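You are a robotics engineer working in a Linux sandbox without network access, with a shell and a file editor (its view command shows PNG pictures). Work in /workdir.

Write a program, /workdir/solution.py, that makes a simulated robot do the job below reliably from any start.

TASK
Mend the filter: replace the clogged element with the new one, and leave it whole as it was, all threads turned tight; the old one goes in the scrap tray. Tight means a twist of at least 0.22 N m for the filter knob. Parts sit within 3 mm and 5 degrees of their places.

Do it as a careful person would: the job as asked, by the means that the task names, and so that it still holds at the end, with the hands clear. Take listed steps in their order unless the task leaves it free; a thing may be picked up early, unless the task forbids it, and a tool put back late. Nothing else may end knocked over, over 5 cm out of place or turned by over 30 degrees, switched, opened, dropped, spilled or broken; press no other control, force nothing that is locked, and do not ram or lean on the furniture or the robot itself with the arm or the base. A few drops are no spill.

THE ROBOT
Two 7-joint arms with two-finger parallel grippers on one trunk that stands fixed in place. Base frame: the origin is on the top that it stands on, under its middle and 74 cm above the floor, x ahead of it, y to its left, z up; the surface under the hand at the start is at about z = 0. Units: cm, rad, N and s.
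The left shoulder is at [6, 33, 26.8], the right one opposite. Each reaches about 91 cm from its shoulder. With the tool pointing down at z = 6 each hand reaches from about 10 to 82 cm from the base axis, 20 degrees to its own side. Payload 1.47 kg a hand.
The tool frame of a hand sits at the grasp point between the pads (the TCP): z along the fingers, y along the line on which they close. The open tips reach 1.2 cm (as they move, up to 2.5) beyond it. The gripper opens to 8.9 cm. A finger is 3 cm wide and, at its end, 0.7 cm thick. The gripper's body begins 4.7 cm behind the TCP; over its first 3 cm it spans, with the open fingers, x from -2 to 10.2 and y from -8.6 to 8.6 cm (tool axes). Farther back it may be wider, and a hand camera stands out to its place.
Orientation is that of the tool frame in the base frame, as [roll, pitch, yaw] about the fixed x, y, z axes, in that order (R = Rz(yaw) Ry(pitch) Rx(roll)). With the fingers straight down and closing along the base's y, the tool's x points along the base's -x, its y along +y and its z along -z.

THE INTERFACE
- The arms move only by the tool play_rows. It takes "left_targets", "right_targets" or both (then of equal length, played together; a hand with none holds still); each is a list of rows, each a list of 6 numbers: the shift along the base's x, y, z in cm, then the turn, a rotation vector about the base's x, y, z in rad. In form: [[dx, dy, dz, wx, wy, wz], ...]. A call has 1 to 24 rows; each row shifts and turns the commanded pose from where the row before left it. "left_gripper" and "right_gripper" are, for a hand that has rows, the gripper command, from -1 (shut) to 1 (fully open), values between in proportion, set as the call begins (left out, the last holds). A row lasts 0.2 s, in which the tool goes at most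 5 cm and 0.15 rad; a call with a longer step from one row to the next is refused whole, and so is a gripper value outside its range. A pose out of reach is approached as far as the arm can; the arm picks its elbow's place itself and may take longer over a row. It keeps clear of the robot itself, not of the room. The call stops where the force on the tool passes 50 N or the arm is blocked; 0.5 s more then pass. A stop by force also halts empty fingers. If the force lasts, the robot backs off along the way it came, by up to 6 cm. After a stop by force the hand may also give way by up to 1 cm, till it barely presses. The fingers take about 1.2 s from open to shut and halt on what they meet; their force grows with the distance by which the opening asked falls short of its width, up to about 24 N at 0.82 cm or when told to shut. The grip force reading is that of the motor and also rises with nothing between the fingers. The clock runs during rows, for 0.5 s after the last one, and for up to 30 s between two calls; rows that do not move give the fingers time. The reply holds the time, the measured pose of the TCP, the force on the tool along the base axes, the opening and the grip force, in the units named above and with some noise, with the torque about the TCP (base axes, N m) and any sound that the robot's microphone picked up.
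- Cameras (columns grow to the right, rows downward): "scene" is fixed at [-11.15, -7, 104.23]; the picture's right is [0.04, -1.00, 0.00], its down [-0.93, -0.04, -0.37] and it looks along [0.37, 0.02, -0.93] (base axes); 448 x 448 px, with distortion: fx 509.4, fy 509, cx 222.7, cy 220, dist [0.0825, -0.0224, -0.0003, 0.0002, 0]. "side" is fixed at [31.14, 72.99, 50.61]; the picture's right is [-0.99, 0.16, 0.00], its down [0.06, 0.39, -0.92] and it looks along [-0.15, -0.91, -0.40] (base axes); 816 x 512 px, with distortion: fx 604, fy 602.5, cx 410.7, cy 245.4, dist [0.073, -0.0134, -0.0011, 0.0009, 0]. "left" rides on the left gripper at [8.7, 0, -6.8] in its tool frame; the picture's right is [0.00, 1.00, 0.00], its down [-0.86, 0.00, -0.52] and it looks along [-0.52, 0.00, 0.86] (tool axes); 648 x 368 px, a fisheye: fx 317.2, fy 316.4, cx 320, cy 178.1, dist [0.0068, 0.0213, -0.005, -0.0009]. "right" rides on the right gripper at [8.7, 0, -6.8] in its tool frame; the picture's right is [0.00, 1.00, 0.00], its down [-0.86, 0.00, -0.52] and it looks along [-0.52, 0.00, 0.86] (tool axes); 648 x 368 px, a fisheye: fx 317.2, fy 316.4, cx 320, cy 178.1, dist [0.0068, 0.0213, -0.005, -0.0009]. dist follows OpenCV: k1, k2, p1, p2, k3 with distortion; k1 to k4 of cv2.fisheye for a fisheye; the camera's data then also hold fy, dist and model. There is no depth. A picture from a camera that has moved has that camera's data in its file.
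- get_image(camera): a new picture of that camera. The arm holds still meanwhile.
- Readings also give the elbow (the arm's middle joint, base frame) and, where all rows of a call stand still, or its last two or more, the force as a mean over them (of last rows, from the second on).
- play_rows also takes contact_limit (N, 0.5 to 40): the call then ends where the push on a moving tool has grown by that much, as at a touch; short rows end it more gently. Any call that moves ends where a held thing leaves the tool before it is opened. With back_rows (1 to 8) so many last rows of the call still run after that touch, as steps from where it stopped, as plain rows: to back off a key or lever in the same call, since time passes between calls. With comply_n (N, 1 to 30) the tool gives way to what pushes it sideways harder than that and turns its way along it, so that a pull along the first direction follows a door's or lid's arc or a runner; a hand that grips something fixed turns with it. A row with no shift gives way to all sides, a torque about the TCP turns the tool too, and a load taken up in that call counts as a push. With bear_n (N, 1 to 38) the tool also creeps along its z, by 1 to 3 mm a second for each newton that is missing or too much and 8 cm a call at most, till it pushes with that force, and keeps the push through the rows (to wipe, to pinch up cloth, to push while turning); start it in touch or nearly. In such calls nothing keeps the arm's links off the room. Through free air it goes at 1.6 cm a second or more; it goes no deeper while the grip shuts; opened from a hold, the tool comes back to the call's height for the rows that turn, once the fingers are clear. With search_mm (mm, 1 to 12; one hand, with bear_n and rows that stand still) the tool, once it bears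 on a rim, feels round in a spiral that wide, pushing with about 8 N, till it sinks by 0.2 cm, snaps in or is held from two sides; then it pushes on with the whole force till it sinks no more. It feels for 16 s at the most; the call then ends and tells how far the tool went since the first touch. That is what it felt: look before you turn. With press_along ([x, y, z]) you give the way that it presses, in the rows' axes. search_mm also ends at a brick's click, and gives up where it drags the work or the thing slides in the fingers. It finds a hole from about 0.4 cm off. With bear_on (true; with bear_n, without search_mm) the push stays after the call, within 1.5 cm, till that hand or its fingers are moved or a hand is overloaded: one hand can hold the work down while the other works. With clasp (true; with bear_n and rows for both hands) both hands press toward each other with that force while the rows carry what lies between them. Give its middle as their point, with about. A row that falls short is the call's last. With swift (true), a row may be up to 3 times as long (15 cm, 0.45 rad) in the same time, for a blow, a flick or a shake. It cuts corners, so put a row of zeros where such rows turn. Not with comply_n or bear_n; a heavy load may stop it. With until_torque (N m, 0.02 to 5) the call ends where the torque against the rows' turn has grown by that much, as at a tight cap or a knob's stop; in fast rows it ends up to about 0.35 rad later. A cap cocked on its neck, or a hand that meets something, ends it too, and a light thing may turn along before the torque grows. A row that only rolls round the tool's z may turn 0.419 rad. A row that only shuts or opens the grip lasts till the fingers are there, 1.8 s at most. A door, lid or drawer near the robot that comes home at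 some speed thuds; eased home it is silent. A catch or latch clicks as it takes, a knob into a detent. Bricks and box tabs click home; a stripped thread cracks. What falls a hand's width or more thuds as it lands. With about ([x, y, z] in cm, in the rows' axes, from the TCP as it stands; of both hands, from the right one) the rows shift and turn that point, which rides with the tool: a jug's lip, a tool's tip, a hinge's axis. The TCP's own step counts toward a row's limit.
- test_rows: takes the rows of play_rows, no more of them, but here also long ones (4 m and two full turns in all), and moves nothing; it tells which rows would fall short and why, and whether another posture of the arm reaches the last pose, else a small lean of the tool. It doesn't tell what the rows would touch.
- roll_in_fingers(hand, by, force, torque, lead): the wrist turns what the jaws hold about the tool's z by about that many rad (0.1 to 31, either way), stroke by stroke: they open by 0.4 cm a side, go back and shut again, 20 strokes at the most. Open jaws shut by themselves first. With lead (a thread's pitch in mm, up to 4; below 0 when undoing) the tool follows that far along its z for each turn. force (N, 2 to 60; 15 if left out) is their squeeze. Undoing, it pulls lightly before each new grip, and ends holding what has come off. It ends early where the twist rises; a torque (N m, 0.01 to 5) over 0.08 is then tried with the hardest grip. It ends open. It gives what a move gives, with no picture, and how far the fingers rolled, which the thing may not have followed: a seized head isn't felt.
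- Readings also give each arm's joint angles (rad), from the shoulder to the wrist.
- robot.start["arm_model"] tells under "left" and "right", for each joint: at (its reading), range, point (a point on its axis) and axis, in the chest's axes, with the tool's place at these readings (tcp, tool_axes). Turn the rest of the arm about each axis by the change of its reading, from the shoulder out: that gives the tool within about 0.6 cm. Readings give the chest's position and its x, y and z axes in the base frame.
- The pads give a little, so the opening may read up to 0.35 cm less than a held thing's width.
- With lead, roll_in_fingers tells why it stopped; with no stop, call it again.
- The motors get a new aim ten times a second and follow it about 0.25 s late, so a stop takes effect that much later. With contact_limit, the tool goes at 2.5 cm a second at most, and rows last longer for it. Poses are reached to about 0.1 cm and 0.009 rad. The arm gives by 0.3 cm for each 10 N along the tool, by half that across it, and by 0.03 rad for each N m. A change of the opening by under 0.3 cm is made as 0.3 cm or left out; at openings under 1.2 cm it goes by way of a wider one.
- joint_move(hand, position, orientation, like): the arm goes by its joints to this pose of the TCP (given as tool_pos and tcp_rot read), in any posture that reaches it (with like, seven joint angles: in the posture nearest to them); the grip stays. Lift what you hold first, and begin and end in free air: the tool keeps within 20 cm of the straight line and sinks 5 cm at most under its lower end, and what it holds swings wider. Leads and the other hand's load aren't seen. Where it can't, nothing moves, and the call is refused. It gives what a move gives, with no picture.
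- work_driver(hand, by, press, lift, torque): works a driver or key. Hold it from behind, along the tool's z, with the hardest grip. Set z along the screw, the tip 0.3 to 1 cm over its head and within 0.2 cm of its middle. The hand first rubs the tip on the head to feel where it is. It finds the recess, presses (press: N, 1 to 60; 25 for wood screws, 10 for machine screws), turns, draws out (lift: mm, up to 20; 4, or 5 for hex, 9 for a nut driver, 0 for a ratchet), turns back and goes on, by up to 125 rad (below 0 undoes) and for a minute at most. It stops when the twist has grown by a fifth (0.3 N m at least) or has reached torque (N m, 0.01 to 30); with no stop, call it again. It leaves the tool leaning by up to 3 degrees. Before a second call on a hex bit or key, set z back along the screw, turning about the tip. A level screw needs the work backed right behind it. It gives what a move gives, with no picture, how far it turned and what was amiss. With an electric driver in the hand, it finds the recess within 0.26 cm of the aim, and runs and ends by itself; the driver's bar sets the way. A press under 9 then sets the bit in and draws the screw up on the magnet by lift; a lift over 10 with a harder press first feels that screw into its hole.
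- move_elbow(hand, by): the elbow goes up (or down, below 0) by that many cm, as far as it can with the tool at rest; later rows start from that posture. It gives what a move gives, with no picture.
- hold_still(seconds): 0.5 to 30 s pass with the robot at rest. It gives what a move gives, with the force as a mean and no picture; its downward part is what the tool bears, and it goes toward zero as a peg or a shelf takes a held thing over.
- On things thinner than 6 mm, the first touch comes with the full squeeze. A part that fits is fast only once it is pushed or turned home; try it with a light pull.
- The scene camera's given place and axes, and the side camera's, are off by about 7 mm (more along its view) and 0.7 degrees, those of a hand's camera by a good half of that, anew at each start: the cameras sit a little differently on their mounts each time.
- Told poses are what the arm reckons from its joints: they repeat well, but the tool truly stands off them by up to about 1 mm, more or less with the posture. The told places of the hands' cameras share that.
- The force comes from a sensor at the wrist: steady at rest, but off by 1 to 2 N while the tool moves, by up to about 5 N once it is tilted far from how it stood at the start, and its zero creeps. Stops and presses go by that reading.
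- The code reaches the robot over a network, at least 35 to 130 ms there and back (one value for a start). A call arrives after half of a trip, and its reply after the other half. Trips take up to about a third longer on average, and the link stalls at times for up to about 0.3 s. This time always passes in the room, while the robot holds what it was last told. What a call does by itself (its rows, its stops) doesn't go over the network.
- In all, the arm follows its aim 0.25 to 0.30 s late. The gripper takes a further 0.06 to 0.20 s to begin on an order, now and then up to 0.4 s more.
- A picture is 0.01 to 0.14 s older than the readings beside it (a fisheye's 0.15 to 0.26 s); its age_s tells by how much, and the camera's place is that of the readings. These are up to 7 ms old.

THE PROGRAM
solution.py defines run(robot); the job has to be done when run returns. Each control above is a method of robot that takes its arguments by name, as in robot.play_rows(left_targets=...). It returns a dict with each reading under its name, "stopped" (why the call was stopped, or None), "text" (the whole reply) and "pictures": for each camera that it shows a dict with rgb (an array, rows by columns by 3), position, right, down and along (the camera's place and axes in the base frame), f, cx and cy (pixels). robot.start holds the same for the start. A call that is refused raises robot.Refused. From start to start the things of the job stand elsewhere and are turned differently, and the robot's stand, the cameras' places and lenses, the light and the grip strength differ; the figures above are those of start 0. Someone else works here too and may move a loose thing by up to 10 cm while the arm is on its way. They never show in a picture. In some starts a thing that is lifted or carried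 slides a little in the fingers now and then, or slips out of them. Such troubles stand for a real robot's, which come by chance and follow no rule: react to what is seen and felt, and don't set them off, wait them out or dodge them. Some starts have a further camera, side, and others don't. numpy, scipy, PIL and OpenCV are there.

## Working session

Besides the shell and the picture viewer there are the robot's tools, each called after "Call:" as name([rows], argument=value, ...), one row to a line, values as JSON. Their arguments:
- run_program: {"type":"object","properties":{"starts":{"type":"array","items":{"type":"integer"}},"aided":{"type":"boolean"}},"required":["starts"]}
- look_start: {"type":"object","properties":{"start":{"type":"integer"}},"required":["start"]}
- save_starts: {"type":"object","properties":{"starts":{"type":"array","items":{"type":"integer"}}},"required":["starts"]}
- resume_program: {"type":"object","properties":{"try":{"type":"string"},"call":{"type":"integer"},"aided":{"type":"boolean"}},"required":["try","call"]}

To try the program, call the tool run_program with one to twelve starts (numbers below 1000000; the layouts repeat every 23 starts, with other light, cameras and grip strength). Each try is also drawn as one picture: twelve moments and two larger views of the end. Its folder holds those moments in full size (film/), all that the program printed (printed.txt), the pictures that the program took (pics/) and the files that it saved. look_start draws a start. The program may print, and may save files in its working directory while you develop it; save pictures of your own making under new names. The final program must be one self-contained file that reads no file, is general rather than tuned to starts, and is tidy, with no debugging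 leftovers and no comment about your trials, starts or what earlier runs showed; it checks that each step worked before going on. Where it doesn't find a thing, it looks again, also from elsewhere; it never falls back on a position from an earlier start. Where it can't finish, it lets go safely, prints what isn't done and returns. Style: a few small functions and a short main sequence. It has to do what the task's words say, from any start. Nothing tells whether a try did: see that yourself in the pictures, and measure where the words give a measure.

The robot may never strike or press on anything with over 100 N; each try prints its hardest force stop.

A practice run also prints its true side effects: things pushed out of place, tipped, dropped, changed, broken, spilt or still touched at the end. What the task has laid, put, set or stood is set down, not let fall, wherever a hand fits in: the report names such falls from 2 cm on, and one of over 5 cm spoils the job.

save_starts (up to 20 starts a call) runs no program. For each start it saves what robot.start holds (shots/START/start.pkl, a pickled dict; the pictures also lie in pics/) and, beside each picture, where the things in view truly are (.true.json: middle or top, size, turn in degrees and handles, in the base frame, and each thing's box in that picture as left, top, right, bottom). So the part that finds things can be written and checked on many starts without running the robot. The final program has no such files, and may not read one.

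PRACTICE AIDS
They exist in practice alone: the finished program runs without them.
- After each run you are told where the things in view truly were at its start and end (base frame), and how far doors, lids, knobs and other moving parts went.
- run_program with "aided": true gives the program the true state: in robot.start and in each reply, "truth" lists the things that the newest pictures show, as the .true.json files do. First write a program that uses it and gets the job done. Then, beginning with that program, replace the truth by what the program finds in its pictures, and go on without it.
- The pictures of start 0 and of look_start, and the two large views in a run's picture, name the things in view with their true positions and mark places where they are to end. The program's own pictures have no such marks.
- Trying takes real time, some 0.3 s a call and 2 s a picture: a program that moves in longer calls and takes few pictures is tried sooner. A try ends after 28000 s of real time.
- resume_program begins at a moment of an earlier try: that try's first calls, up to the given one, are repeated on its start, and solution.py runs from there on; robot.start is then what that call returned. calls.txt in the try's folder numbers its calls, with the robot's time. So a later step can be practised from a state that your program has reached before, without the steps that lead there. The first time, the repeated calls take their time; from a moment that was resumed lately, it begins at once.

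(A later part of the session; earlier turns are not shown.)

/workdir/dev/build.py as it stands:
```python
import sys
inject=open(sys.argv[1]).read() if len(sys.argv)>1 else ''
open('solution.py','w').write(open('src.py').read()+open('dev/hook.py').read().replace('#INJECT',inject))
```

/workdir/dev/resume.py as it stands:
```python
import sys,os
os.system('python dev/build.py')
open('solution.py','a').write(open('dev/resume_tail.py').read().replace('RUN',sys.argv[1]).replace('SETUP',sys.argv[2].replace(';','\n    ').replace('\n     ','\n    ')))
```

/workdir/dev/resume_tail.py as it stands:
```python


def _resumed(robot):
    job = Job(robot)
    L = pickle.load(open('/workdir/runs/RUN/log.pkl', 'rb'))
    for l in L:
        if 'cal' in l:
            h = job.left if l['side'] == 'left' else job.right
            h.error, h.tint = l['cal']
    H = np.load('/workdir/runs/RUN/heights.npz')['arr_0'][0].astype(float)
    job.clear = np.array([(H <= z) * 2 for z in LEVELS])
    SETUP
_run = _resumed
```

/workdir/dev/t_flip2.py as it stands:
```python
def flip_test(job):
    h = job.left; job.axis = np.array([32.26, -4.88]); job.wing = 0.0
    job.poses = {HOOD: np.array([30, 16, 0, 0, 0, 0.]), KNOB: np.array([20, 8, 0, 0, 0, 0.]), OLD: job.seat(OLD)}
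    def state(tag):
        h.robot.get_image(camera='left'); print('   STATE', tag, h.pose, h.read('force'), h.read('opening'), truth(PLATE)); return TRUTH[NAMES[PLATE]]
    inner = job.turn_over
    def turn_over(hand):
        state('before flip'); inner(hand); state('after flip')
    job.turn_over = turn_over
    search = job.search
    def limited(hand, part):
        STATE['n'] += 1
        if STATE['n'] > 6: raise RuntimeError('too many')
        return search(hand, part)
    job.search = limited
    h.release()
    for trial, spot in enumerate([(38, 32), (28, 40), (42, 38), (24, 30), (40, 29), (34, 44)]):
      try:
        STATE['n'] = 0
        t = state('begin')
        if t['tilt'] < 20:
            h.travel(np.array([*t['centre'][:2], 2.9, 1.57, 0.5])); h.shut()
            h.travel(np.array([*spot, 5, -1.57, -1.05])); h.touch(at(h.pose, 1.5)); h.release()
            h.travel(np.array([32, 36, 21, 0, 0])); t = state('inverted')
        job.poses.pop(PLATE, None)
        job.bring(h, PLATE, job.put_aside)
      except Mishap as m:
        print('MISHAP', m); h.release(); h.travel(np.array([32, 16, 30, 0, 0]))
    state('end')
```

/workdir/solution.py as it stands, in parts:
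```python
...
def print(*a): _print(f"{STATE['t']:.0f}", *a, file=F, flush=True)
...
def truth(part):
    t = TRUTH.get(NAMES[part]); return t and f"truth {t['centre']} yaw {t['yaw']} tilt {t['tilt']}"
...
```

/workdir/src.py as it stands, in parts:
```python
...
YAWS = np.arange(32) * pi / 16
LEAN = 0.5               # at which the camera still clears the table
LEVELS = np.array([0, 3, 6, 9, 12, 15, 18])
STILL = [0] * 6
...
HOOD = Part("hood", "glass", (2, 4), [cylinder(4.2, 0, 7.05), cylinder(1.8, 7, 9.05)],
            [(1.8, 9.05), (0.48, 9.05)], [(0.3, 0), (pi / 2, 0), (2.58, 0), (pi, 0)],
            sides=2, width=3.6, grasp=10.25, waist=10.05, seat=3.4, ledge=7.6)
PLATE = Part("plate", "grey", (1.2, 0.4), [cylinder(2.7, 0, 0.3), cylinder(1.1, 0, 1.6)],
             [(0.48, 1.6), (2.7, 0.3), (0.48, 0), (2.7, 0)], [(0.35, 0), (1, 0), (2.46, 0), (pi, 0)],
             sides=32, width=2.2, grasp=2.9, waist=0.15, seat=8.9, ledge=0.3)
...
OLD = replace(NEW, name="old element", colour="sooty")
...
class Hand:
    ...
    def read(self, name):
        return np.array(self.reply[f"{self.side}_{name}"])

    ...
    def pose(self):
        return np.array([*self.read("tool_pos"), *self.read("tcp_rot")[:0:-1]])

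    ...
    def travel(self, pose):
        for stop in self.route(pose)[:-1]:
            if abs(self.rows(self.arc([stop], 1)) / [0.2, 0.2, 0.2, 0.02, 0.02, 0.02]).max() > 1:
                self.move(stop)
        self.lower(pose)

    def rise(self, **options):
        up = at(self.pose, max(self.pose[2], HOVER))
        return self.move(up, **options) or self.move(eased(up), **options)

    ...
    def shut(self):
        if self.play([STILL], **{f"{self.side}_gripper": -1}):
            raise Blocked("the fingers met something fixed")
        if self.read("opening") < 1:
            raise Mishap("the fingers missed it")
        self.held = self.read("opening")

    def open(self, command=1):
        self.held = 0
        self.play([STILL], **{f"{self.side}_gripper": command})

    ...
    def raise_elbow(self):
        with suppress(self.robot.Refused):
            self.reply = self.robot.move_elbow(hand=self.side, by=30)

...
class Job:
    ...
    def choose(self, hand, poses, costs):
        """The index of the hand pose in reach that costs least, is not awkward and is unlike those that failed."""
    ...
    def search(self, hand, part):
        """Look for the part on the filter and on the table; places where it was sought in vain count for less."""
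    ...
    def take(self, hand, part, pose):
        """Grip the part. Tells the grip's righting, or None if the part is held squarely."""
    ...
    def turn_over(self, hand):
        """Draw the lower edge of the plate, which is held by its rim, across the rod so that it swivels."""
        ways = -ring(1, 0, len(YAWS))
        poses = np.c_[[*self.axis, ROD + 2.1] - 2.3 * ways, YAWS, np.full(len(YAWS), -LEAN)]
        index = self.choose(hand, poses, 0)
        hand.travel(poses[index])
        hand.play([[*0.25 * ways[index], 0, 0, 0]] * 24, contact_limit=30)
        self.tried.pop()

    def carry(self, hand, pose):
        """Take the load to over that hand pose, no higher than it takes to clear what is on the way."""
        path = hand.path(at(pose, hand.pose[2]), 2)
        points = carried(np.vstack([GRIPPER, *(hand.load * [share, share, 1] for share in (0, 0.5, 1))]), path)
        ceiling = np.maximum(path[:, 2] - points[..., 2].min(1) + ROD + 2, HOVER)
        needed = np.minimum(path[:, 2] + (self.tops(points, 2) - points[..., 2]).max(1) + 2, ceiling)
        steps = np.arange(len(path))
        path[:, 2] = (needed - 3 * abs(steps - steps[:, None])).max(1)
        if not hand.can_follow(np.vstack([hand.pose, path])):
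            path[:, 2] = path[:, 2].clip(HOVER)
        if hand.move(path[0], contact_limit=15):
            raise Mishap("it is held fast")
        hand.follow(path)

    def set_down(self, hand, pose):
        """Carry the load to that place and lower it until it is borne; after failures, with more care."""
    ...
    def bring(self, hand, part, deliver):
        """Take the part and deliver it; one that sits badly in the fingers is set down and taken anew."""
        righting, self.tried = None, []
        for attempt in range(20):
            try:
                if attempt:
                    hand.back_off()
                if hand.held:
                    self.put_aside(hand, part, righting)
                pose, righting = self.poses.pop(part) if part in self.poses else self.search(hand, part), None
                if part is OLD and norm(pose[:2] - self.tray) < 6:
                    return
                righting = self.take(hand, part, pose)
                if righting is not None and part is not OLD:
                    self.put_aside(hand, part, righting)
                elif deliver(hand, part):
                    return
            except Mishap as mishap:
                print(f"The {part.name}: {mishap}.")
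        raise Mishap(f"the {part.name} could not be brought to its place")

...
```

```bash
cd /workdir; cut -c1-200 runs/044_start68/log.txt | grep -v "carry z\|confirm\|out of reach, appr\|touch" | head -110
```

```text
279    STATE begin [32.04 34.04 20.98  0.    0.  ] [ 0.  -0.2  0.1] 8.88 truth [32.1, 34.0, 0.8] yaw -33.0 tilt 0
324    STATE inverted [32.01 35.96 20.99 -0.01 -0.  ] [ 0.1 -0.5 -0.3] 8.88 truth [38.2, 32.4, 0.8] yaw -157.0 tilt 180
343 search plate [38.07 32.55  1.6   0.    3.14  0.  ] mid [38.07 32.55  0.8 ] truth [38.2, 32.4, 0.8] yaw -157.0 tilt 180 cpu 9.9
343 choose [38.07 32.55  2.9   1.37  0.5 ] twist 1.39 of 96 tests 7 
367    STATE before flip [38.11 32.59  2.96  1.37  0.5 ] [-0.3 -1.   0.2] 5.28 truth [38.2, 32.5, 0.8] yaw -158.0 tilt 179
367 choose [33.54 -6.79 15.4   5.3  -0.5 ] twist -0.02 of 32 tests 1 
382    >> ['stopped in row 22 (left hand): the held thing left the tool; the commanded pose is now the measured one']
382 The plate: it slipped out of the fingers.
406 search plate [23.32  3.86  0.    0.    0.    0.  ] mid [23.32  3.86  0.8 ] truth [23.4, 3.7, 0.8] yaw -58.0 tilt 0 cpu 9.3
406 choose [23.32  3.86  2.9   2.36  0.  ] twist -2.89 of 96 tests 7 
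435 take plate True held 2.16 at [23.23  3.95  2.92  2.35  0.  ] 
435 choose [32.  34.   2.9  0.   0. ] twist -0.04 of 2288 tests 1 
454    STATE begin [32.04 34.02 20.98  0.    0.  ] [ 0.5 -0.4 -0.5] 8.88 truth [31.9, 34.0, 0.8] yaw 167.0 tilt 0
498    STATE inverted [31.98 35.92 20.97  0.    0.  ] [ 0.2 -0.4 -0.6] 8.85 truth [28.0, 40.4, 0.8] yaw 23.0 tilt 180
516 search plate [27.81 40.36  1.6   0.    3.14  0.  ] mid [27.81 40.36  0.8 ] truth [28.0, 40.4, 0.8] yaw 23.0 tilt 180 cpu 10.5
516 choose [27.81 40.36  2.9   0.39  0.5 ] twist 0.07 of 96 tests 8 
542    STATE before flip [28.03 40.5   2.84  0.39  0.5 ] [-0.2  0.4 -0.1] 5.37 truth [28.0, 40.5, 0.8] yaw 23.0 tilt 180
542 choose [33.54 -6.79 15.4   5.3  -0.5 ] twist -0.02 of 32 tests 1 
558    STATE after flip [30.23 -1.72 15.39 -0.98 -0.5 ] [ 0.  -0.6 -1.5] 5.37 truth [31.0, -3.0, 15.1] yaw 123.0 tilt 28
558 take plate lean -0.50 held 5.37 at [30.23 -1.72 15.39 -0.98 -0.5 ] 
558 choose [36.   36.    2.9   1.18 -0.5 ] twist 1.08 of 2288 tests 1 
598 search plate [36.18 37.14  0.    0.    0.    0.  ] mid [36.18 37.14  0.8 ] truth [36.3, 37.0, 0.8] yaw -113.0 tilt 0 cpu 10.4
598 choose [36.18 37.14  2.9   0.2   0.  ] twist 0.06 of 96 tests 8 
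622 take plate True held 2.16 at [36.16 36.98  2.91  0.2  -0.  ] 
622 choose [36.  36.   2.9  0.   0. ] twist -0.10 of 2288 tests 1 
633    STATE begin [36.04 36.02 20.95  0.    0.  ] [ 0.  -0.5  0.3] 8.88 truth [36.1, 36.0, 0.8] yaw -124.0 tilt 0
676    STATE inverted [32.01 36.01 20.95 -0.    0.  ] [ 0.3  0.1 -0.4] 8.85 truth [42.6, 38.3, 0.8] yaw -69.0 tilt 180
696 search plate [42.38 38.58  1.6   0.    3.14  0.  ] mid [42.38 38.58  0.8 ] truth [42.6, 38.3, 0.8] yaw -69.0 tilt 180 cpu 10.4
696 choose [42.38 38.58  2.9   1.77  0.5 ] twist 1.62 of 96 tests 8 
720    STATE before flip [42.35 38.47  2.93  1.77  0.5 ] [ 0.2 -0.3 -0.2] 5.31 truth [42.5, 38.3, 0.8] yaw -69.0 tilt 180
720 choose [33.54 -6.79 15.4   5.3  -0.5 ] twist -0.02 of 32 tests 1 
737    STATE after flip [30.16 -1.69 15.39 -0.99 -0.5 ] [-0.5 -0.4 -1. ] 5.19 truth [31.1, -2.9, 15.1] yaw -58.0 tilt 30
737 take plate lean -0.50 held 5.31 at [30.16 -1.69 15.39 -0.99 -0.5 ] 
737 choose [36.   36.    2.9   1.18 -0.5 ] twist 1.08 of 2288 tests 1 
777 search plate [36.13 36.98  0.    0.    0.    0.  ] mid [36.13 36.98  0.8 ] truth [36.3, 36.8, 0.8] yaw 76.0 tilt 0 cpu 10.5
777 choose [36.13 36.98  2.9   0.2   0.  ] twist 0.06 of 96 tests 8 
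802 take plate True held 2.04 at [36.23 36.88  2.86  0.2   0.01] 
802 choose [36.  36.   2.9  0.   0. ] twist -0.10 of 2288 tests 1 
813    STATE begin [36.01 35.98 21.03  0.    0.01] [ 0.3 -0.1 -0.2] 8.85 truth [36.0, 36.0, 0.8] yaw 67.0 tilt 0
826    >> ['stopped in row 1 (left hand): the held thing left the tool; the commanded pose is now the measured one']
826 MISHAP it slipped out of the fingers
834    STATE begin [31.95 15.98 29.98 -0.    0.  ] [ 0.6 -0.2 -0.2] 8.85 truth [36.3, 35.9, 0.8] yaw 67.0 tilt 0
877    STATE inverted [31.97 36.09 21.01  0.   -0.01] [ 0.2  0.1 -0.2] 8.88 truth [40.0, 29.5, 0.8] yaw 112.0 tilt 180
897 search plate [39.88 29.67  1.6   0.    3.14  0.  ] mid [39.88 29.67  0.8 ] truth [40.0, 29.5, 0.8] yaw 112.0 tilt 180 cpu 11.0
897 choose [39.88 29.67  2.9   1.57  0.5 ] twist 1.67 of 96 tests 8 
922    STATE before flip [39.92 29.87  2.89  1.57  0.5 ] [-0.1  0.1 -0.3] 5.01 truth [40.0, 29.5, 0.8] yaw 112.0 tilt 179
922 choose [33.54 -6.79 15.4   5.3  -0.5 ] twist -0.02 of 32 tests 1 
938    STATE after flip [30.09 -1.78 15.41 -0.99 -0.5 ] [-0.5 -0.4 -0.8] 5.01 truth [30.0, -1.9, 14.6] yaw 99.0 tilt 23
938 take plate lean -0.50 held 5.01 at [30.09 -1.78 15.41 -0.99 -0.5 ] 
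938 choose [36.   36.    2.9   1.18 -0.5 ] twist 1.08 of 2288 tests 1 
978 search plate [35.77 35.81  0.    0.    0.    0.  ] mid [35.77 35.81  0.8 ] truth [36.0, 35.6, 0.8] yaw -135.0 tilt 0 cpu 10.4
978 choose [35.77 35.81  2.9   0.    0.  ] twist -0.09 of 96 tests 8 
1002 take plate True held 2.19 at [35.87 35.58  2.96  0.01 -0.  ] 
1002 choose [36.  36.   2.9  0.   0. ] twist -0.10 of 2288 tests 1 
1013    STATE begin [36.05 36.14 21.06 -0.   -0.  ] [ 0.2 -0.5 -0.3] 8.88 truth [36.1, 36.0, 0.8] yaw -136.0 tilt 0
1056    STATE inverted [32.02 35.92 20.94  0.    0.  ] [ 0.5 -0.4  0. ] 8.88 truth [37.2, 42.2, 0.8] yaw -114.0 tilt 180
1075 search plate [37.   42.28  1.6   0.    3.14  0.  ] mid [37.   42.28  0.8 ] truth [37.2, 42.2, 0.8] yaw -114.0 tilt 180 cpu 9.0
1075 choose [37.   42.28  2.9   5.11  0.5 ] twist -1.47 of 96 tests 8 
1103    STATE before flip [37.09 42.08  2.94 -1.17  0.5 ] [ 0.4 -0.1  0.4] 5.37 truth [37.1, 42.2, 0.8] yaw -114.0 tilt 180
1103 choose [33.54 -6.79 15.4   5.3  -0.5 ] twist -0.02 of 32 tests 1 
1118    STATE after flip [30.16 -1.74 15.37 -0.98 -0.5 ] [-0.3 -1.1  0.3] 5.4 truth [31.0, -3.2, 15.1] yaw 172.0 tilt 26
1118 take plate lean -0.50 held 5.37 at [30.16 -1.74 15.37 -0.98 -0.5 ] 
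1118 choose [36.   36.    2.9   1.18 -0.5 ] twist 1.08 of 2288 tests 1 
1158 search plate [36.27 36.75  0.    0.    0.    0.  ] mid [36.27 36.75  0.8 ] truth [36.5, 36.6, 0.8] yaw -68.0 tilt 0 cpu 10.6
1158 choose [36.27 36.75  2.9   0.2   0.  ] twist 0.07 of 96 tests 8 
1183 take plate True held 2.16 at [36.41 36.6   2.84  0.19  0.01] 
1183 choose [36.  36.   2.9  0.   0. ] twist -0.10 of 2288 tests 1 
1194    STATE end [35.99 35.99 20.97  0.    0.  ] [-0.2 -0.4 -0.2] 8.88 truth [36.1, 36.0, 0.8] yaw -78.0 tilt 0
1194 torques [] 0
1194 END 187 MB
```

```bash
cd /workdir && cut -c1-170 runs/042_start68/log.txt | head -60
```

```text
279    STATE begin [32.01 34.01 20.97  0.    0.  ] [ 0.3 -0.4  0.2] 8.88 truth [32.1, 34.0, 0.8] yaw -33.0 tilt 0
314 touch True z 2.72 to 1.50 
322    STATE inverted [31.95 36.01 21.    0.    0.  ] [ 0.2 -0.5 -0.3] 8.88 truth [32.0, 36.4, 0.8] yaw -158.0 tilt 180
348    STATE start 0.5 -0.8 1.9 [32.17 -7.03 15.64 -1.57 -0.8 ] [-0.1 -0.4 -1.6] 4.95 truth [32.2, -9.2, 15.1] yaw 6.0 tilt 106
350    STATE flap [32.3  -6.01 15.62 -1.57 -0.8 ] [-0.4 -0.1 -1.7] 4.95 truth [32.3, -8.1, 15.1] yaw 6.0 tilt 106
351    STATE flap [32.28 -5.02 15.62 -1.57 -0.8 ] [-0.4 -0.3 -1.6] 4.95 truth [32.3, -7.2, 15.1] yaw 6.0 tilt 106
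353    STATE flap [32.16 -4.5  15.67 -1.58 -0.81] [  1.2 -11.4  -3.3] 4.95 truth [32.1, -6.6, 15.3] yaw 4.0 tilt 101
354    STATE flap [32.34 -3.15 15.9  -1.57 -0.81] [-0.3 -2.2  3.8] 5.01 truth [32.3, -4.8, 15.8] yaw -10.0 tilt 69
356    STATE flap [32.26 -1.97 15.6  -1.57 -0.8 ] [-0.5  0.1 -1.4] 5.01 truth [32.3, -3.6, 15.5] yaw -10.0 tilt 69
357    STATE flap [32.3  -1.   15.65 -1.57 -0.8 ] [-0.6 -0.5 -1.3] 5.01 truth [32.3, -2.6, 15.5] yaw -10.0 tilt 69
373 touch True z 3.18 to 1.50 
373    STATE touch [32.02 36.05  3.18 -1.57 -0.5 ] [-0.4 -0.1  0. ] 5.01 truth [32.1, 34.6, 2.5] yaw -3.0 tilt 86
381    STATE begin [32.11 35.97 21.02  0.01  0.  ] [ 0.3 -0.4 -0.4] 8.88 truth [32.0, 31.9, 0.8] yaw 21.0 tilt 180
405    STATE start 0.5 -0.5 1.6 [32.26 -7.15 15.69 -1.57 -0.51] [-0.1 -0.3 -1.7] 4.95 truth [32.3, -9.0, 14.6] yaw -168.0 tilt 122
407    STATE flap [32.26 -6.08 15.72 -1.57 -0.51] [-0.2 -0.2 -1. ] 4.95 truth [32.2, -7.9, 14.6] yaw -168.0 tilt 122
408    STATE flap [32.16 -5.5  15.74 -1.57 -0.52] [ 1.5 -9.5 -3. ] 4.95 truth [32.1, -7.4, 14.6] yaw -168.0 tilt 122
410    STATE flap [32.18 -4.6  15.76 -1.58 -0.51] [  0.9 -12.1  -3. ] 4.95 truth [32.2, -6.0, 15.2] yaw 178.0 tilt 86
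411    STATE flap [32.26 -3.57 16.   -1.57 -0.51] [-0.4 -8.3  2.8] 4.95 truth [32.3, -4.3, 15.5] yaw 165.0 tilt 50
413    STATE flap [32.27 -2.18 15.68 -1.57 -0.5 ] [ 0.2 -0.1 -1.3] 4.95 truth [32.3, -2.9, 15.2] yaw 165.0 tilt 50
414    STATE flap [32.28 -1.08 15.69 -1.57 -0.5 ] [-0.1 -0.1 -1.2] 4.95 truth [32.3, -1.8, 15.2] yaw 165.0 tilt 50
431 touch True z 2.93 to 1.50 
431    STATE touch [32.01 35.95  2.93 -1.57 -0.5 ] [-0.1 -0.2 -0.1] 4.95 truth [32.1, 35.3, 2.4] yaw 165.0 tilt 50
438    STATE begin [32.1  36.08 20.99  0.    0.  ] [ 0.  -0.2 -0.3] 8.88 truth [32.1, 36.2, 0.8] yaw 157.0 tilt 0
473 touch True z 2.48 to 1.50 
481    STATE inverted [32.11 35.88 21.02  0.   -0.  ] [ 0.4 -0.2 -0.1] 8.85 truth [32.0, 36.6, 0.8] yaw 22.0 tilt 180
507    STATE start -0.5 0.5 1.6 [32.2  -2.58 15.57 -1.57  0.5 ] [ 0.9  0.1 -1.2] 4.95 truth [32.2, -0.8, 14.5] yaw -168.0 tilt 123
508    STATE flap [32.2  -3.63 15.6  -1.57  0.5 ] [ 0.6  0.1 -0.8] 4.95 truth [32.2, -1.9, 14.5] yaw -168.0 tilt 123
510    STATE flap [32.21 -4.37 15.62 -1.57  0.51] [-0.1  4.3  0.7] 4.95 truth [32.2, -2.6, 14.5] yaw -168.0 tilt 122
511    STATE flap [32.31 -5.06 15.55 -1.57  0.52] [0.6 8.9 1.5] 4.95 truth [32.3, -3.5, 14.8] yaw -176.0 tilt 98
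513    STATE flap [32.3  -6.59 15.78 -1.57  0.51] [0.8 2.5 2.9] 4.95 truth [32.3, -6.1, 15.3] yaw 162.0 tilt 39
514    STATE flap [32.2  -7.61 15.65 -1.58  0.5 ] [ 0.5 -0.1 -1.1] 4.95 truth [32.2, -7.2, 15.2] yaw 162.0 tilt 37
516    STATE flap [32.21 -8.54 15.67 -1.58  0.5 ] [ 0.4 -0.1 -1. ] 4.95 truth [32.2, -8.1, 15.2] yaw 162.0 tilt 37
533 touch True z 2.70 to 1.50 
533    STATE touch [32.06 36.    2.7  -1.57  0.5 ] [0.3 0.3 0.4] 4.95 truth [32.2, 36.5, 2.2] yaw 162.0 tilt 37
541    STATE begin [31.98 36.11 20.93  0.    0.  ] [ 0.  -0.6 -0.3] 8.88 truth [32.1, 36.2, 0.8] yaw 157.0 tilt 0
576 touch True z 2.70 to 1.50 
584    STATE inverted [32.01 36.   21.01  0.    0.  ] [ 0.  -0.4 -0.1] 8.88 truth [32.1, 36.6, 0.8] yaw 22.0 tilt 180
610    STATE start 0 -1.05 1.7 [32.17 -7.1  15.68 -1.56 -1.05] [-0.4  0.1 -1.4] 4.95 truth [32.2, -9.0, 14.8] yaw -168.0 tilt 120
612    STATE flap [32.17 -6.06 15.73 -1.57 -1.05] [-0.7 -0.1 -1.6] 4.95 truth [32.2, -8.0, 14.8] yaw -168.0 tilt 120
613    STATE flap [32.18 -5.27 15.83 -1.57 -1.05] [-1.5 -3.1  1.1] 4.95 truth [32.2, -7.2, 14.9] yaw -169.0 tilt 119
614    STATE flap [32.24 -4.09 15.67 -1.57 -1.05] [-0.2  0.  -1.6] 4.95 truth [32.2, -6.0, 14.7] yaw -168.0 tilt 120
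616    STATE flap [32.15 -3.11 15.69 -1.57 -1.05] [-0.3 -0.1 -1.3] 4.95 truth [32.2, -5.1, 14.8] yaw -168.0 tilt 120
618    STATE flap [32.17 -2.15 15.67 -1.57 -1.05] [-0.5 -0.3 -1.5] 4.95 truth [32.2, -4.1, 14.8] yaw -168.0 tilt 120
619    STATE flap [32.14 -1.06 15.69 -1.57 -1.05] [-0.3 -0.2 -0.9] 4.95 truth [32.2, -3.0, 14.8] yaw -168.0 tilt 120
635 touch True z 2.98 to 1.50 
635    STATE touch [32.08 35.96  2.98 -1.58 -0.5 ] [-0.5 -0.1  0.3] 4.95 truth [32.2, 34.9, 1.2] yaw -160.0 tilt 151
643    STATE end [31.97 36.01 20.93  0.   -0.  ] [-0.3  0.3 -0.8] 8.88 truth [32.1, 34.3, 0.8] yaw -158.0 tilt 180
643 torques [] 0
643 END 104 MB
```

```bash
cd /workdir && sed -i 's/hand.play(\[\[\*0.25 \* ways\[index\], 0, 0, 0\]\] \* 24, contact_limit=30)/hand.play([[*0.25 * ways[index], 0, 0, 0]] * 18, contact_limit=30)/' src.py && grep -n "0.25 \* ways" src.py && sed -i 's/(34, 44)\]/(34, 44), (36, 30), (30, 42)]/' dev/t_flip2.py && python dev/resume.py 030_start68 "flip_test(job)"; cat dev/t_flip2.py >> solution.py
```

```text
705:        hand.play([[*0.25 * ways[index], 0, 0, 0]] * 18, contact_limit=30)
```

Call:
resume_program(try="030_start68", call=159, aided=true)

```text
start 68: the program ran to its end; ended at 1515 s after 659 calls; force stops 0; side effects: none; picture: runs/045_start68/film.png
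truly, at the start (base frame, cm): new element middle [41.5, 19.5, 2.8], turned -10.0 degrees; hold-down plate middle [32.3, -5.0, 9.7], turned -90.0 degrees; filter hood middle [32.3, -5.0, 7.9], turned -90.0 degrees; filter knob middle [32.3, -5.0, 14.0], turned -90.0 degrees; clogged element middle [32.3, -5.0, 6.2], turned -90.0 degrees; tray top [35.8, -38.0, 0.4], turned -90.0 degrees; leaflet middle [56.3, -13.4, 13.3], turned -87.0 degrees; scrap tray middle [35.8, -38.0, 1.8], turned -90.0 degrees
truly, at the end (base frame, cm): new element middle [41.5, 19.5, 2.8], turned -10.0 degrees; hold-down plate middle [36.3, 36.0, 0.8], turned 89.0 degrees; filter hood middle [30.1, 15.9, 4.5], turned -79.0 degrees; filter knob middle [20.0, 7.9, 1.5], turned 90.0 degrees; clogged element middle [32.3, -5.0, 6.1], turned -89.0 degrees; tray top [35.8, -38.0, 0.4], turned -90.0 degrees; tool box lid middle [65.2, 42.0, 16.7], turned to -0.0 degrees (shut 0.0, open 105.0); scrap tray middle [35.8, -38.0, 1.8], turned -90.0 degrees; tool box middle [65.3, 42.0, 6.2], turned -87.0 degrees
truly, parts that move: tool box lid turns from 0 (shut) to 105 (open) degrees: -0 at the start, -0 to -0 on the way, -0 at the end
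CRASH
```

```bash
cd /workdir; cut -c1-200 runs/045_start68/log.txt | grep -v "carry z\|confirm\|out of reach, appr\|touch\|choose\|STATE begin\|take plate" | head -110
```

```text
323    STATE inverted [31.96 35.95 20.96  0.    0.  ] [ 0.5 -0.8 -0.7] 8.88 truth [38.7, 32.2, 0.8] yaw -160.0 tilt 180
342 search plate [38.61 32.34  1.6   0.    3.14  0.  ] mid [38.61 32.34  0.8 ] truth [38.7, 32.2, 0.8] yaw -160.0 tilt 180 cpu 10.3
367    STATE before flip [38.56 32.43  2.93  1.37  0.5 ] [0.2 0.1 0. ] 5.19 truth [38.6, 32.2, 0.8] yaw -161.0 tilt 180
380    >> ['stopped in row 17 (left hand): the held thing left the tool; the commanded pose is now the measured one']
380 The plate: it slipped out of the fingers.
404 search plate [ 24.83 -18.67   0.     0.     0.     0.  ] mid [ 24.83 -18.67   0.8 ] truth [24.8, -18.8, 0.8] yaw -77.0 tilt 0 cpu 9.6
493    STATE inverted [32.03 36.02 20.99  0.   -0.01] [ 0.4  0.  -0.4] 8.85 truth [27.5, 40.3, 0.8] yaw 159.0 tilt 180
512 search plate [27.19 40.41  1.6   0.    3.14  0.  ] mid [27.19 40.41  0.8 ] truth [27.5, 40.3, 0.8] yaw 159.0 tilt 180 cpu 9.1
537    STATE before flip [27.46 40.28  2.94  0.39  0.49] [ 0.3  0.1 -0.2] 5.37 truth [27.5, 40.3, 0.8] yaw 159.0 tilt 180
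551    STATE after flip [31.12 -3.07 15.44 -0.98 -0.5 ] [ 1.6 -2.7  0.1] 5.4 truth [32.2, -4.6, 15.1] yaw -1.0 tilt 46
590 search plate [36.1  36.93  0.    0.    0.    0.  ] mid [36.1  36.93  0.8 ] truth [36.3, 36.8, 0.8] yaw 111.0 tilt 0 cpu 9.6
667    STATE inverted [31.95 36.   20.97  0.   -0.01] [-0.1 -0.4 -0.3] 8.88 truth [42.1, 38.4, 0.8] yaw 67.0 tilt 180
686 search plate [41.83 38.71  1.6   0.    3.14  0.  ] mid [41.83 38.71  0.8 ] truth [42.1, 38.4, 0.8] yaw 67.0 tilt 180 cpu 9.7
711    STATE before flip [41.98 38.61  2.99  1.76  0.5 ] [-0.3 -0.4 -0.1] 5.28 truth [42.1, 38.4, 0.8] yaw 68.0 tilt 180
725    STATE after flip [31.09 -3.05 15.42 -0.98 -0.5 ] [ 0.6 -0.5 -0.3] 5.13 truth [32.2, -4.4, 15.0] yaw 178.0 tilt 44
764 search plate [36.19 36.72  0.    0.    0.    0.  ] mid [36.19 36.72  0.8 ] truth [36.4, 36.6, 0.8] yaw -60.0 tilt 0 cpu 9.3
814    >> ['heard: thud', 'stopped in row 7 (left hand): the held thing left the tool; the commanded pose is now the measured one']
814 MISHAP it slipped out of the fingers
838 search plate [32.4  -4.77  8.9   0.    0.    0.  ] mid [32.4  -4.77  9.7 ] truth [50.6, 31.2, 0.8] yaw 26.0 tilt 180 cpu 9.8
861 The plate: the fingers missed it.
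885 search plate [50.39 31.48  1.6   0.    3.14  0.  ] mid [50.39 31.48  0.8 ] truth [50.6, 31.2, 0.8] yaw 26.0 tilt 180 cpu 9.8
915    STATE before flip [50.29 31.13  2.89 -2.95  0.5 ] [-0.1 -0.8  0.2] 5.16 truth [50.6, 31.2, 0.8] yaw 27.0 tilt 180
927    >> ['stopped in row 15 (left hand): the held thing left the tool; the commanded pose is now the measured one']
927 The plate: it slipped out of the fingers.
955 search plate [10.57 -3.83  0.    0.    0.    0.  ] mid [10.57 -3.83  0.8 ] truth [10.6, -3.7, 0.8] yaw 52.0 tilt 0 cpu 9.0
1024 search plate [29.71 34.21  0.    0.    0.    0.  ] mid [29.71 34.21  0.8 ] truth [29.9, 34.1, 0.8] yaw 85.0 tilt 0 cpu 9.1
1101    STATE inverted [31.94 36.06 20.94  0.   -0.  ] [-0.1  0.1 -0.4] 8.88 truth [32.9, 43.9, 0.8] yaw 122.0 tilt 180
1121 search plate [32.72 44.05  1.6   0.    3.14  0.  ] mid [32.72 44.05  0.8 ] truth [32.9, 43.9, 0.8] yaw 122.0 tilt 180 cpu 8.7
1146    STATE before flip [32.96 43.83  2.99 -0.78  0.5 ] [ 0.3 -0.2  0.3] 5.19 truth [33.0, 43.9, 0.8] yaw 120.0 tilt 180
1159    >> ['stopped in row 16 (left hand): the held thing left the tool; the commanded pose is now the measured one']
1159 The plate: it slipped out of the fingers.
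1184 search plate [42.89 -7.13  1.6   0.    3.14  0.  ] mid [42.89 -7.13  0.8 ] truth [42.9, -7.2, 0.8] yaw -16.0 tilt 180 cpu 10.0
1213 The plate: it is no longer where it was.
1240 search plate [32.43 -4.8   8.9   0.    0.    0.  ] mid [32.43 -4.8   9.7 ] truth [42.9, -7.2, 0.8] yaw -16.0 tilt 180 cpu 10.1
1263 The plate: the fingers missed it.
1290 search plate [42.86 -6.89  1.6   0.    3.14  0.  ] mid [42.86 -6.89  0.8 ] truth [42.9, -7.2, 0.8] yaw -16.0 tilt 180 cpu 10.5
1343 The plate: something is in the way.
1371 search plate [42.96 -8.16  1.6   0.    3.14  0.  ] mid [42.96 -8.16  0.8 ] truth [42.9, -8.3, 0.8] yaw -16.0 tilt 180 cpu 9.3
1423 The plate: something is in the way.
1450 search plate [43.07 -8.37  1.6   0.    3.14  0.  ] mid [43.07 -8.37  0.8 ] truth [43.0, -8.6, 0.8] yaw -16.0 tilt 180 cpu 9.7
1481    STATE before flip [42.63 -8.58  2.93 -2.95  0.49] [0.9 0.1 4. ] 5.01 truth [43.0, -8.6, 0.8] yaw -13.0 tilt 180
1492    STATE after flip [34.32 -5.47 15.65  2.95 -0.51] [-4.5  2.3  6.4] 5.01 truth [33.9, -5.4, 14.8] yaw -167.0 tilt 22
1515 CRASH Traceback (most recent call last):
  File "solution.py", line 963, in run
    try: _run(Spy(robot))
         ~~~~^^^^^^^^^^^^
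  File "solution.py", line 979, in _resumed
    flip_test(job)
    ~~~~~~~~~^^^^^
  File "solution.py", line 1007, in flip_test
    job.bring(h, PLATE, job.put_aside)
    ~~~~~~~~~^^^^^^^^^^^^^^^^^^^^^^^^^
  File "solution.py", line 823, in bring
    pose, righting = self.poses.pop(part) if part in self.poses else self.search(hand, part), None
                                                                     ~~~~~~~~~~~^^^^^^^^^^^^
  File "solution.py", line 994, in limited
    if STATE['n'] > 6: raise RuntimeError('too many')
                       ^^^^^^^^^^^^^^^^^^^^^^^^^^^^^^
RuntimeError: too many

1515 torques [] 0
1515 END 189 MB
```

```bash
cd /workdir && grep -h "take plate lean -1.35" runs/03[4-9]*/log.txt runs/040*/log.txt | wc -l; for f in $(grep -l "take plate lean -1.35" runs/03[4-9]*/log.txt runs/040*/log.txt); do echo == $f; grep -A14 "take plate lean -1.35" $f | grep -v "carry z\|out of reach, appr\|confirm" | awk '/take plate lean -1.35/{p=1} p{print} /search plate/{p=0}' | cut -c1-150; done | head -120; diff dev/src_v10.py src.py
```

```text
10
== runs/040_start51/log.txt
956 take plate lean -1.35 held 5.36 at [47.91 33.36  2.98 -2.94  0.5 ] 
956 choose [30.   40.    2.9   4.71 -1.35] twist -1.85 of 136 tests 1 
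979 The plate: something is in the way.
988 choose [30.   36.    2.9   4.71 -1.35] twist -1.70 of 136 tests 2 
1006 The plate: something is in the way.
1015 choose [30.   34.    2.9   4.71 -1.35] twist -1.61 of 136 tests 4 
1035 The plate: something is in the way.
--
1232 take plate lean -1.35 held 4.97 at [26.11 55.49  2.9   2.36  0.51] 
1232 choose [38.   40.    2.9   4.71 -1.35] twist -1.79 of 136 tests 1 
1253 The plate: something is in the way.
1260 choose [38.   16.    2.9   4.71 -1.35] twist -1.08 of 136 tests 2 
1278 The plate: something is in the way.
1286 choose [30.   34.    2.9   1.57 -1.35] twist 1.53 of 136 tests 2 
1308    >> ['the left wrist leant on something, up to 57 N', 'hardest press of base, trunk or arm so far: 55 N', 'stops so far: 1', 'stopped in row 9 
1308 touch True z 6.37 to 1.50 
== runs/040_start61/log.txt
1278 take plate lean -1.35 held 5.24 at [10.82 22.85  2.93 -1.18  0.5 ] 
1278 choose [30.   30.    2.9   4.71 -1.35] twist -1.45 of 86 tests 1 
1298 The plate: something is in the way.
1307 choose [30.   32.    2.9   4.71 -1.35] twist -1.53 of 86 tests 2 
1325 The plate: something is in the way.
1333 choose [36.   32.    2.9   4.71 -1.35] twist -1.54 of 86 tests 2 
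1348 The plate: something is in the way.
== runs/040_start63/log.txt
1181 take plate lean -1.35 held 5.32 at [52.93 35.05  2.93 -2.75  0.51] 
1181 choose [30.   38.    2.9   4.71 -1.35] twist -1.78 of 202 tests 1 
1208 touch True z 3.54 to 1.50 
1237 search plate [29.98 38.09  0.    0.    0.    0.  ] mid [29.98 38.09  0.8 ] truth [30.0, 38.2, 0.8] yaw -114.0 tilt 0 cpu 8.1
== runs/040_start66/log.txt
2012 take plate lean -1.35 held 4.97 at [40.09 33.03  2.9   2.56  0.5 ] 
2012 choose [30.   28.    2.9   4.71 -1.35] twist -1.37 of 246 tests 1 
2018    >> ['stopped in row 15 (left hand): the held thing left the tool; the commanded pose is now the measured one']
2018 The plate: it slipped out of the fingers.
2042 search plate [40.46 28.48  0.    0.    0.    0.  ] mid [40.46 28.48  0.8 ] truth [40.2, 28.3, 1.3] yaw 107.0 tilt 10 cpu 11.0
== runs/040_start70/log.txt
1669 take plate lean -1.35 held 5.35 at [33.32 33.18  2.91  1.18  0.49] 
1669 choose [32.   36.    2.9   4.71 -1.35] twist -1.69 of 182 tests 1 
1690 The plate: something is in the way.
1700 choose [42.   46.    2.9   4.71 -1.35] twist -1.92 of 182 tests 2 
1726 touch True z 3.58 to 1.50 
1751 search plate [41.39 45.97  0.    0.    0.    0.  ] mid [41.39 45.97  0.8 ] truth [41.5, 45.9, 0.8] yaw 155.0 tilt 0 cpu 12.6
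== runs/040_start72/log.txt
1557 take plate lean -1.35 held 5.35 at [39.1  19.27  2.95  2.94  0.5 ] 
1557 choose [30.   34.    2.9   4.71 -1.35] twist -1.61 of 126 tests 1 
1582 The plate: something is in the way.
1592 choose [30.   30.    2.9   4.71 -1.35] twist -1.45 of 126 tests 4 
1616    >> ['the left wrist leant on something, up to 57 N', 'hardest press of base, trunk or arm so far: 56 N', 'stops so far: 1', 'stopped in row 8 
1616 touch True z 5.60 to 1.50 
1643 search plate [32.95 24.05  1.6   0.    3.14  0.  ] mid [32.95 24.05  0.8 ] truth [33.1, 24.0, 0.8] yaw 145.0 tilt 180 cpu 11.5
1671 take plate lean -1.35 held 5.35 at [33.01 24.12  2.85  1.76  0.5 ] 
1671 choose [30.   28.    2.9   1.57 -1.35] twist 1.78 of 126 tests 1 
1700 touch True z 3.58 to 1.50 
1730 search plate [30.64 33.39  1.6   0.    3.14  0.  ] mid [30.64 33.39  0.8 ] truth [30.7, 33.2, 0.8] yaw 93.0 tilt 180 cpu 11.8
1756 take plate lean -1.35 held 5.31 at [30.77 33.09  2.91  1.77  0.5 ] 
1756 choose [30.   30.    2.9   1.57 -1.35] twist 1.70 of 126 tests 1 
1780 touch True z 3.54 to 1.50 
1811 search plate [29.77 30.13  0.    0.    0.    0.  ] mid [29.77 30.13  0.8 ] truth [29.8, 29.9, 0.8] yaw -73.0 tilt 0 cpu 12.9
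== runs/040_start74/log.txt
1469 take plate lean -1.35 held 5.32 at [37.93 38.12  2.94  1.57  0.5 ] 
1469 choose [38.   40.    2.9   4.71 -1.35] twist -1.79 of 156 tests 1 
1483    >> ['heard: thud', 'stopped in row 4 (left hand): the held thing left the tool; the commanded pose is now the measured one']
1483 The plate: it slipped out of the fingers.
1510 search plate [47.32 47.05  0.    0.    0.    0.  ] mid [47.32 47.05  0.8 ] truth [47.4, 46.9, 0.8] yaw 147.0 tilt 0 cpu 9.8
45c45
<     """The hand met something on its way down."""
---
>     """The hand cannot get to where it should."""
159a160,161
>     if part is PLATE and tilt == pi:
>         return poses, 15 * (leans <= 0), np.c_[0 * turns, -abs(leans)]
161c163
<     righting = upright.clip(-1.35 if part is PLATE else -1.05, LEAN)
---
>     righting = upright.clip(-1.05, LEAN)
163c165
<     futile = askew > (0.65 if tilt < 2 else 1.45 if part is PLATE else pi)  # it would fall back
---
>     futile = (askew > 0.65) & (tilt < 2)  # it would fall back
457c459,460
<         self.play([STILL], **{f"{self.side}_gripper": -1})
---
>         if self.play([STILL], **{f"{self.side}_gripper": -1}):
>             raise Blocked("the fingers met something fixed")
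610c613
<         raise Mishap("it is out of reach")
---
>         raise Blocked("it is out of reach")
657c660
<         hand.rise()
---
>         hand.release()
658a662,663
>         hand.travel(at(start, HOVER))
>         self.confirm(hand, part, pose)
660c665
<         hand.travel(at(start, start[2] + 2))
---
>         hand.lower(at(start, start[2] + 2))
667c672
<         """Grip the part. Tells the grip's turn and the lean that rights the part, or None if it is held squarely."""
---
>         """Grip the part. Tells the grip's righting, or None if the part is held squarely."""
673d677
<         index = self.choose(hand, poses, costs * (100 if mounted else 1))
674a679
>             index = self.choose(hand, poses, costs * (100 if mounted else 1))
677a683,685
>             grip = grips(part, pose)[0][index]
>             hand.move(grip)
>             hand.shut()
682,684d689
<         grip = grips(part, pose)[0][index]
<         hand.move(grip)
<         hand.shut()
686,687d690
<         if mounted and part is KNOB:
<             unscrew(hand, grip[:3])
689a693,696
>         if mounted and part is KNOB:
>             unscrew(hand, grip[:3])
>         if part is PLATE and pose[4] == pi and grip[4] > 0:
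>             self.turn_over(hand)
690a698,706
> 
>     def turn_over(self, hand):
>         """Draw the lower edge of the plate, which is held by its rim, across the rod so that it swivels."""
>         ways = -ring(1, 0, len(YAWS))
>         poses = np.c_[[*self.axis, ROD + 2.1] - 2.3 * ways, YAWS, np.full(len(YAWS), -LEAN)]
>         index = self.choose(hand, poses, 0)
>         hand.travel(poses[index])
>         hand.play([[*0.25 * ways[index], 0, 0, 0]] * 18, contact_limit=30)
>         self.tried.pop()
```

```bash
cd /workdir && cp src.py dev/src_v11_rodflip.py && python - <<'E'
s=open('src.py').read()
s=s.replace("""    if part is PLATE and tilt == pi:
        return poses, 15 * (leans <= 0), np.c_[0 * turns, -abs(leans)]
""","""    if part is PLATE and tilt == pi:
        return poses, 10 * abs(leans), np.c_[0 * turns, leans]
""")
s=s.replace("upright.clip(-1.05, LEAN)","upright.clip(-STEEP, LEAN)")
s=s.replace("""LEVELS = np.array""","""STEEP = 1.05             # a lean at which the wrist still clears it
LEVELS = np.array""")
s=s.replace("""        if part is PLATE and pose[4] == pi and grip[4] > 0:
            self.turn_over(hand)
""","")
a=s.index("    def turn_over(");b=s.index("    def carry(")
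s=s[:a]+'''    def take_upturned(self, hand, part, pose):
        """Take the plate by way of the hood's top, where the hand can lean far enough to right it."""
        self.poses[HOOD] = self.search(hand, HOOD)
        poses = np.array([[*self.poses[HOOD][:2], HOOD.grasp + 0.6, yaw, STEEP] for yaw in YAWS])
        self.choose(hand, poses, 0)
        grip = self.tried.pop()
        self.take(hand, part, pose)
        poses += [0, 0, 1.1, 0, hand.pose[4] - STEEP]
        self.set_down(hand, poses[self.choose(hand, poses, 0)])
        hand.raise_elbow()
        hand.travel(grip)
        hand.shut()
        hand.rise()
        return 0, -STEEP

'''+s[b:]
s=s.replace("""                righting = self.take(hand, part, pose)
                if righting is not None and part is not OLD:""","""                righting = (self.take_upturned if part is PLATE and pose[4] == pi else self.take)(hand, part, pose)
                if righting is not None and part is not OLD:""")
open('src.py','w').write(s)
t=open('dev/t_flip2.py').read()
a=t.index("    inner = job.turn_over");b=t.index("    search = job.search")
t=t[:a]+"""    inner = job.take_upturned
    def take_upturned(*a):
        r = inner(*a); state('regripped'); print(truth(HOOD)); return r
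    job.take_upturned = take_upturned
"""+t[b:]
t=t.replace("> 6","> 8").replace(", (36, 30), (30, 42)]","]")
open('dev/t_flip2.py','w').write(t)
E
python dev/resume.py 030_start68 "flip_test(job)"; cat dev/t_flip2.py >> solution.py
```

```text
(no output)
```

Call:
resume_program(try="030_start68", call=159, aided=true)

```text
start 68: the program ran to its end; ended at 814 s after 301 calls; force stops 0; side effects: none; picture: runs/046_start68/film.png
truly, at the start (base frame, cm): new element middle [41.5, 19.5, 2.8], turned -10.0 degrees; hold-down plate middle [32.3, -5.0, 9.7], turned -90.0 degrees; filter hood middle [32.3, -5.0, 7.9], turned -90.0 degrees; filter knob middle [32.3, -5.0, 14.0], turned -90.0 degrees; clogged element middle [32.3, -5.0, 6.2], turned -90.0 degrees; tray top [35.8, -38.0, 0.4], turned -90.0 degrees; leaflet middle [56.3, -13.4, 13.3], turned -87.0 degrees; scrap tray middle [35.8, -38.0, 1.8], turned -90.0 degrees
truly, at the end (base frame, cm): 
truly, parts that move: tool box lid turns from 0 (shut) to 105 (open) degrees: -0 at the start, -0 to -0 on the way, -0 at the end
CRASH
```

```bash
cd /workdir; cut -c1-200 runs/046_start68/log.txt | grep -v "carry z\|confirm\|out of reach, appr\|STATE begin" | head -130
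```

```text
314 touch True z 2.72 to 1.50 
322    STATE inverted [32.03 35.99 20.95 -0.    0.  ] [ 0.  -0.6 -0.4] 8.85 truth [38.2, 32.3, 0.8] yaw -158.0 tilt 180
342 search plate [38.07 32.39  1.6   0.    3.14  0.  ] mid [38.07 32.39  0.8 ] truth [38.2, 32.3, 0.8] yaw -158.0 tilt 180 cpu 10.1
372 search hood [30.11 15.91  0.    0.    0.    0.  ] mid [30.11 15.91  4.53] truth [30.1, 15.9, 4.5] yaw -79.0 tilt 0 cpu 12.4
372 choose [30.11 15.91 10.85  1.57  1.05] twist 2.19 of 32 tests 13 
372 choose [38.07 32.39  2.9   1.18  0.  ] twist 1.20 of 96 tests 1 
398 take plate lean 0.00 held 5.4 at [37.98 32.27  2.94  1.17  0.  ] 
398 choose [30.11 15.91 11.95  5.69  0.  ] twist 0.03 of 32 tests 1 
405 The plate: something is in the way.
412 choose [32.  34.   2.9  0.   0. ] twist -0.04 of 2288 tests 2 
422 touch True z 2.90 to 1.50 
426 choose [32.   34.    2.9   6.28  0.  ] twist -0.04 of 96 tests 2 
435 The plate: it is no longer where it was.
458 search plate [32.18 34.13  1.6   0.    3.14  0.  ] mid [32.18 34.13  0.8 ] truth [32.3, 34.0, 0.8] yaw 135.0 tilt 180 cpu 10.1
488 search hood [30.   15.96  0.    0.    0.    0.  ] mid [30.   15.96  4.53] truth [30.1, 15.9, 4.5] yaw -79.0 tilt 0 cpu 11.9
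488 choose [30.   15.96 10.85  1.57  1.05] twist 2.19 of 32 tests 13 
488 choose [32.18 34.13  2.9   1.37  0.  ] twist 1.33 of 96 tests 1 
514 take plate lean 0.00 held 5.28 at [32.18 34.16  2.92  1.37  0.  ] 
514 choose [30.   15.96 11.95  4.32  0.  ] twist -1.35 of 32 tests 1 
524 The plate: something is in the way.
530 choose [40.   32.    2.9   1.57  0.  ] twist 1.60 of 2288 tests 2 
544 touch True z 2.89 to 1.50 
548 choose [40.   32.    2.9   7.66  0.  ] twist 1.40 of 96 tests 2 
558 The plate: it is no longer where it was.
583 search plate [40.   32.14  1.6   0.    3.14  0.  ] mid [40.   32.14  0.8 ] truth [40.1, 31.9, 0.8] yaw 147.0 tilt 180 cpu 10.1
613 search hood [29.97 15.88  0.    0.    0.    0.  ] mid [29.97 15.88  4.53] truth [30.1, 15.9, 4.5] yaw -79.0 tilt 0 cpu 11.5
613 choose [29.97 15.88 10.85  1.57  1.05] twist 2.19 of 32 tests 13 
613 choose [40.   32.14  2.9   4.91 -0.5 ] twist -1.35 of 96 tests 1 
643 take plate lean -0.50 held 5.37 at [40.   31.97  2.91 -1.37 -0.51] 
643 choose [29.97 15.88 11.95  0.79 -0.51] twist 1.41 of 32 tests 1 
648    >> ['stops so far: 1', "stopped in row 6 (left hand): the arm was blocked (arm near the robot's body); the commanded pose is now the m"]
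648 The plate: stopped in row 6 (left hand): the arm was blocked (arm near the robot's body); the commanded pose is now the measured one.
655 choose [38.  48.   2.9  0.   0. ] twist -0.44 of 2288 tests 2 
667 touch True z 3.10 to 1.50 
671 choose [38.   48.    2.9   6.28  0.  ] twist -0.44 of 96 tests 2 
680 The plate: it is no longer where it was.
705 search plate [36.36 48.01  1.6   0.    3.14  0.  ] mid [36.36 48.01  0.8 ] truth [36.6, 47.9, 0.8] yaw -134.0 tilt 180 cpu 9.9
735 search hood [30.06 15.93  0.    0.    0.    0.  ] mid [30.06 15.93  4.53] truth [30.1, 15.9, 4.5] yaw -79.0 tilt 0 cpu 13.0
735 choose [30.06 15.93 10.85  1.57  1.05] twist 2.19 of 32 tests 13 
735 choose [36.36 48.01  2.9   1.37  0.  ] twist 0.92 of 96 tests 1 
761 take plate lean 0.00 held 5.25 at [36.54 47.85  2.92  1.38 -0.01] 
761 choose [30.06 15.93 11.95  2.95 -0.01] twist -2.72 of 32 tests 1 
773 The plate: something is in the way.
779 choose [28.   48.    2.9   1.57  0.  ] twist 0.97 of 2288 tests 2 
795 touch True z 2.85 to 1.50 
800 choose [28.   48.    2.9   7.66  0.  ] twist 0.78 of 96 tests 2 
810 The plate: it is no longer where it was.
814 CRASH Traceback (most recent call last):
  File "solution.py", line 968, in run
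    try: _run(Spy(robot))
         ~~~~^^^^^^^^^^^^
  File "solution.py", line 984, in _resumed
    flip_test(job)
    ~~~~~~~~~^^^^^
  File "solution.py", line 1012, in flip_test
    job.bring(h, PLATE, job.put_aside)
    ~~~~~~~~~^^^^^^^^^^^^^^^^^^^^^^^^^
  File "solution.py", line 828, in bring
    pose, righting = self.poses.pop(part) if part in self.poses else self.search(hand, part), None
                                                                     ~~~~~~~~~~~^^^^^^^^^^^^
  File "solution.py", line 999, in limited
    if STATE['n'] > 8: raise RuntimeError('too many')
                       ^^^^^^^^^^^^^^^^^^^^^^^^^^^^^^
RuntimeError: too many

814 torques [] 0
814 END 186 MB
```

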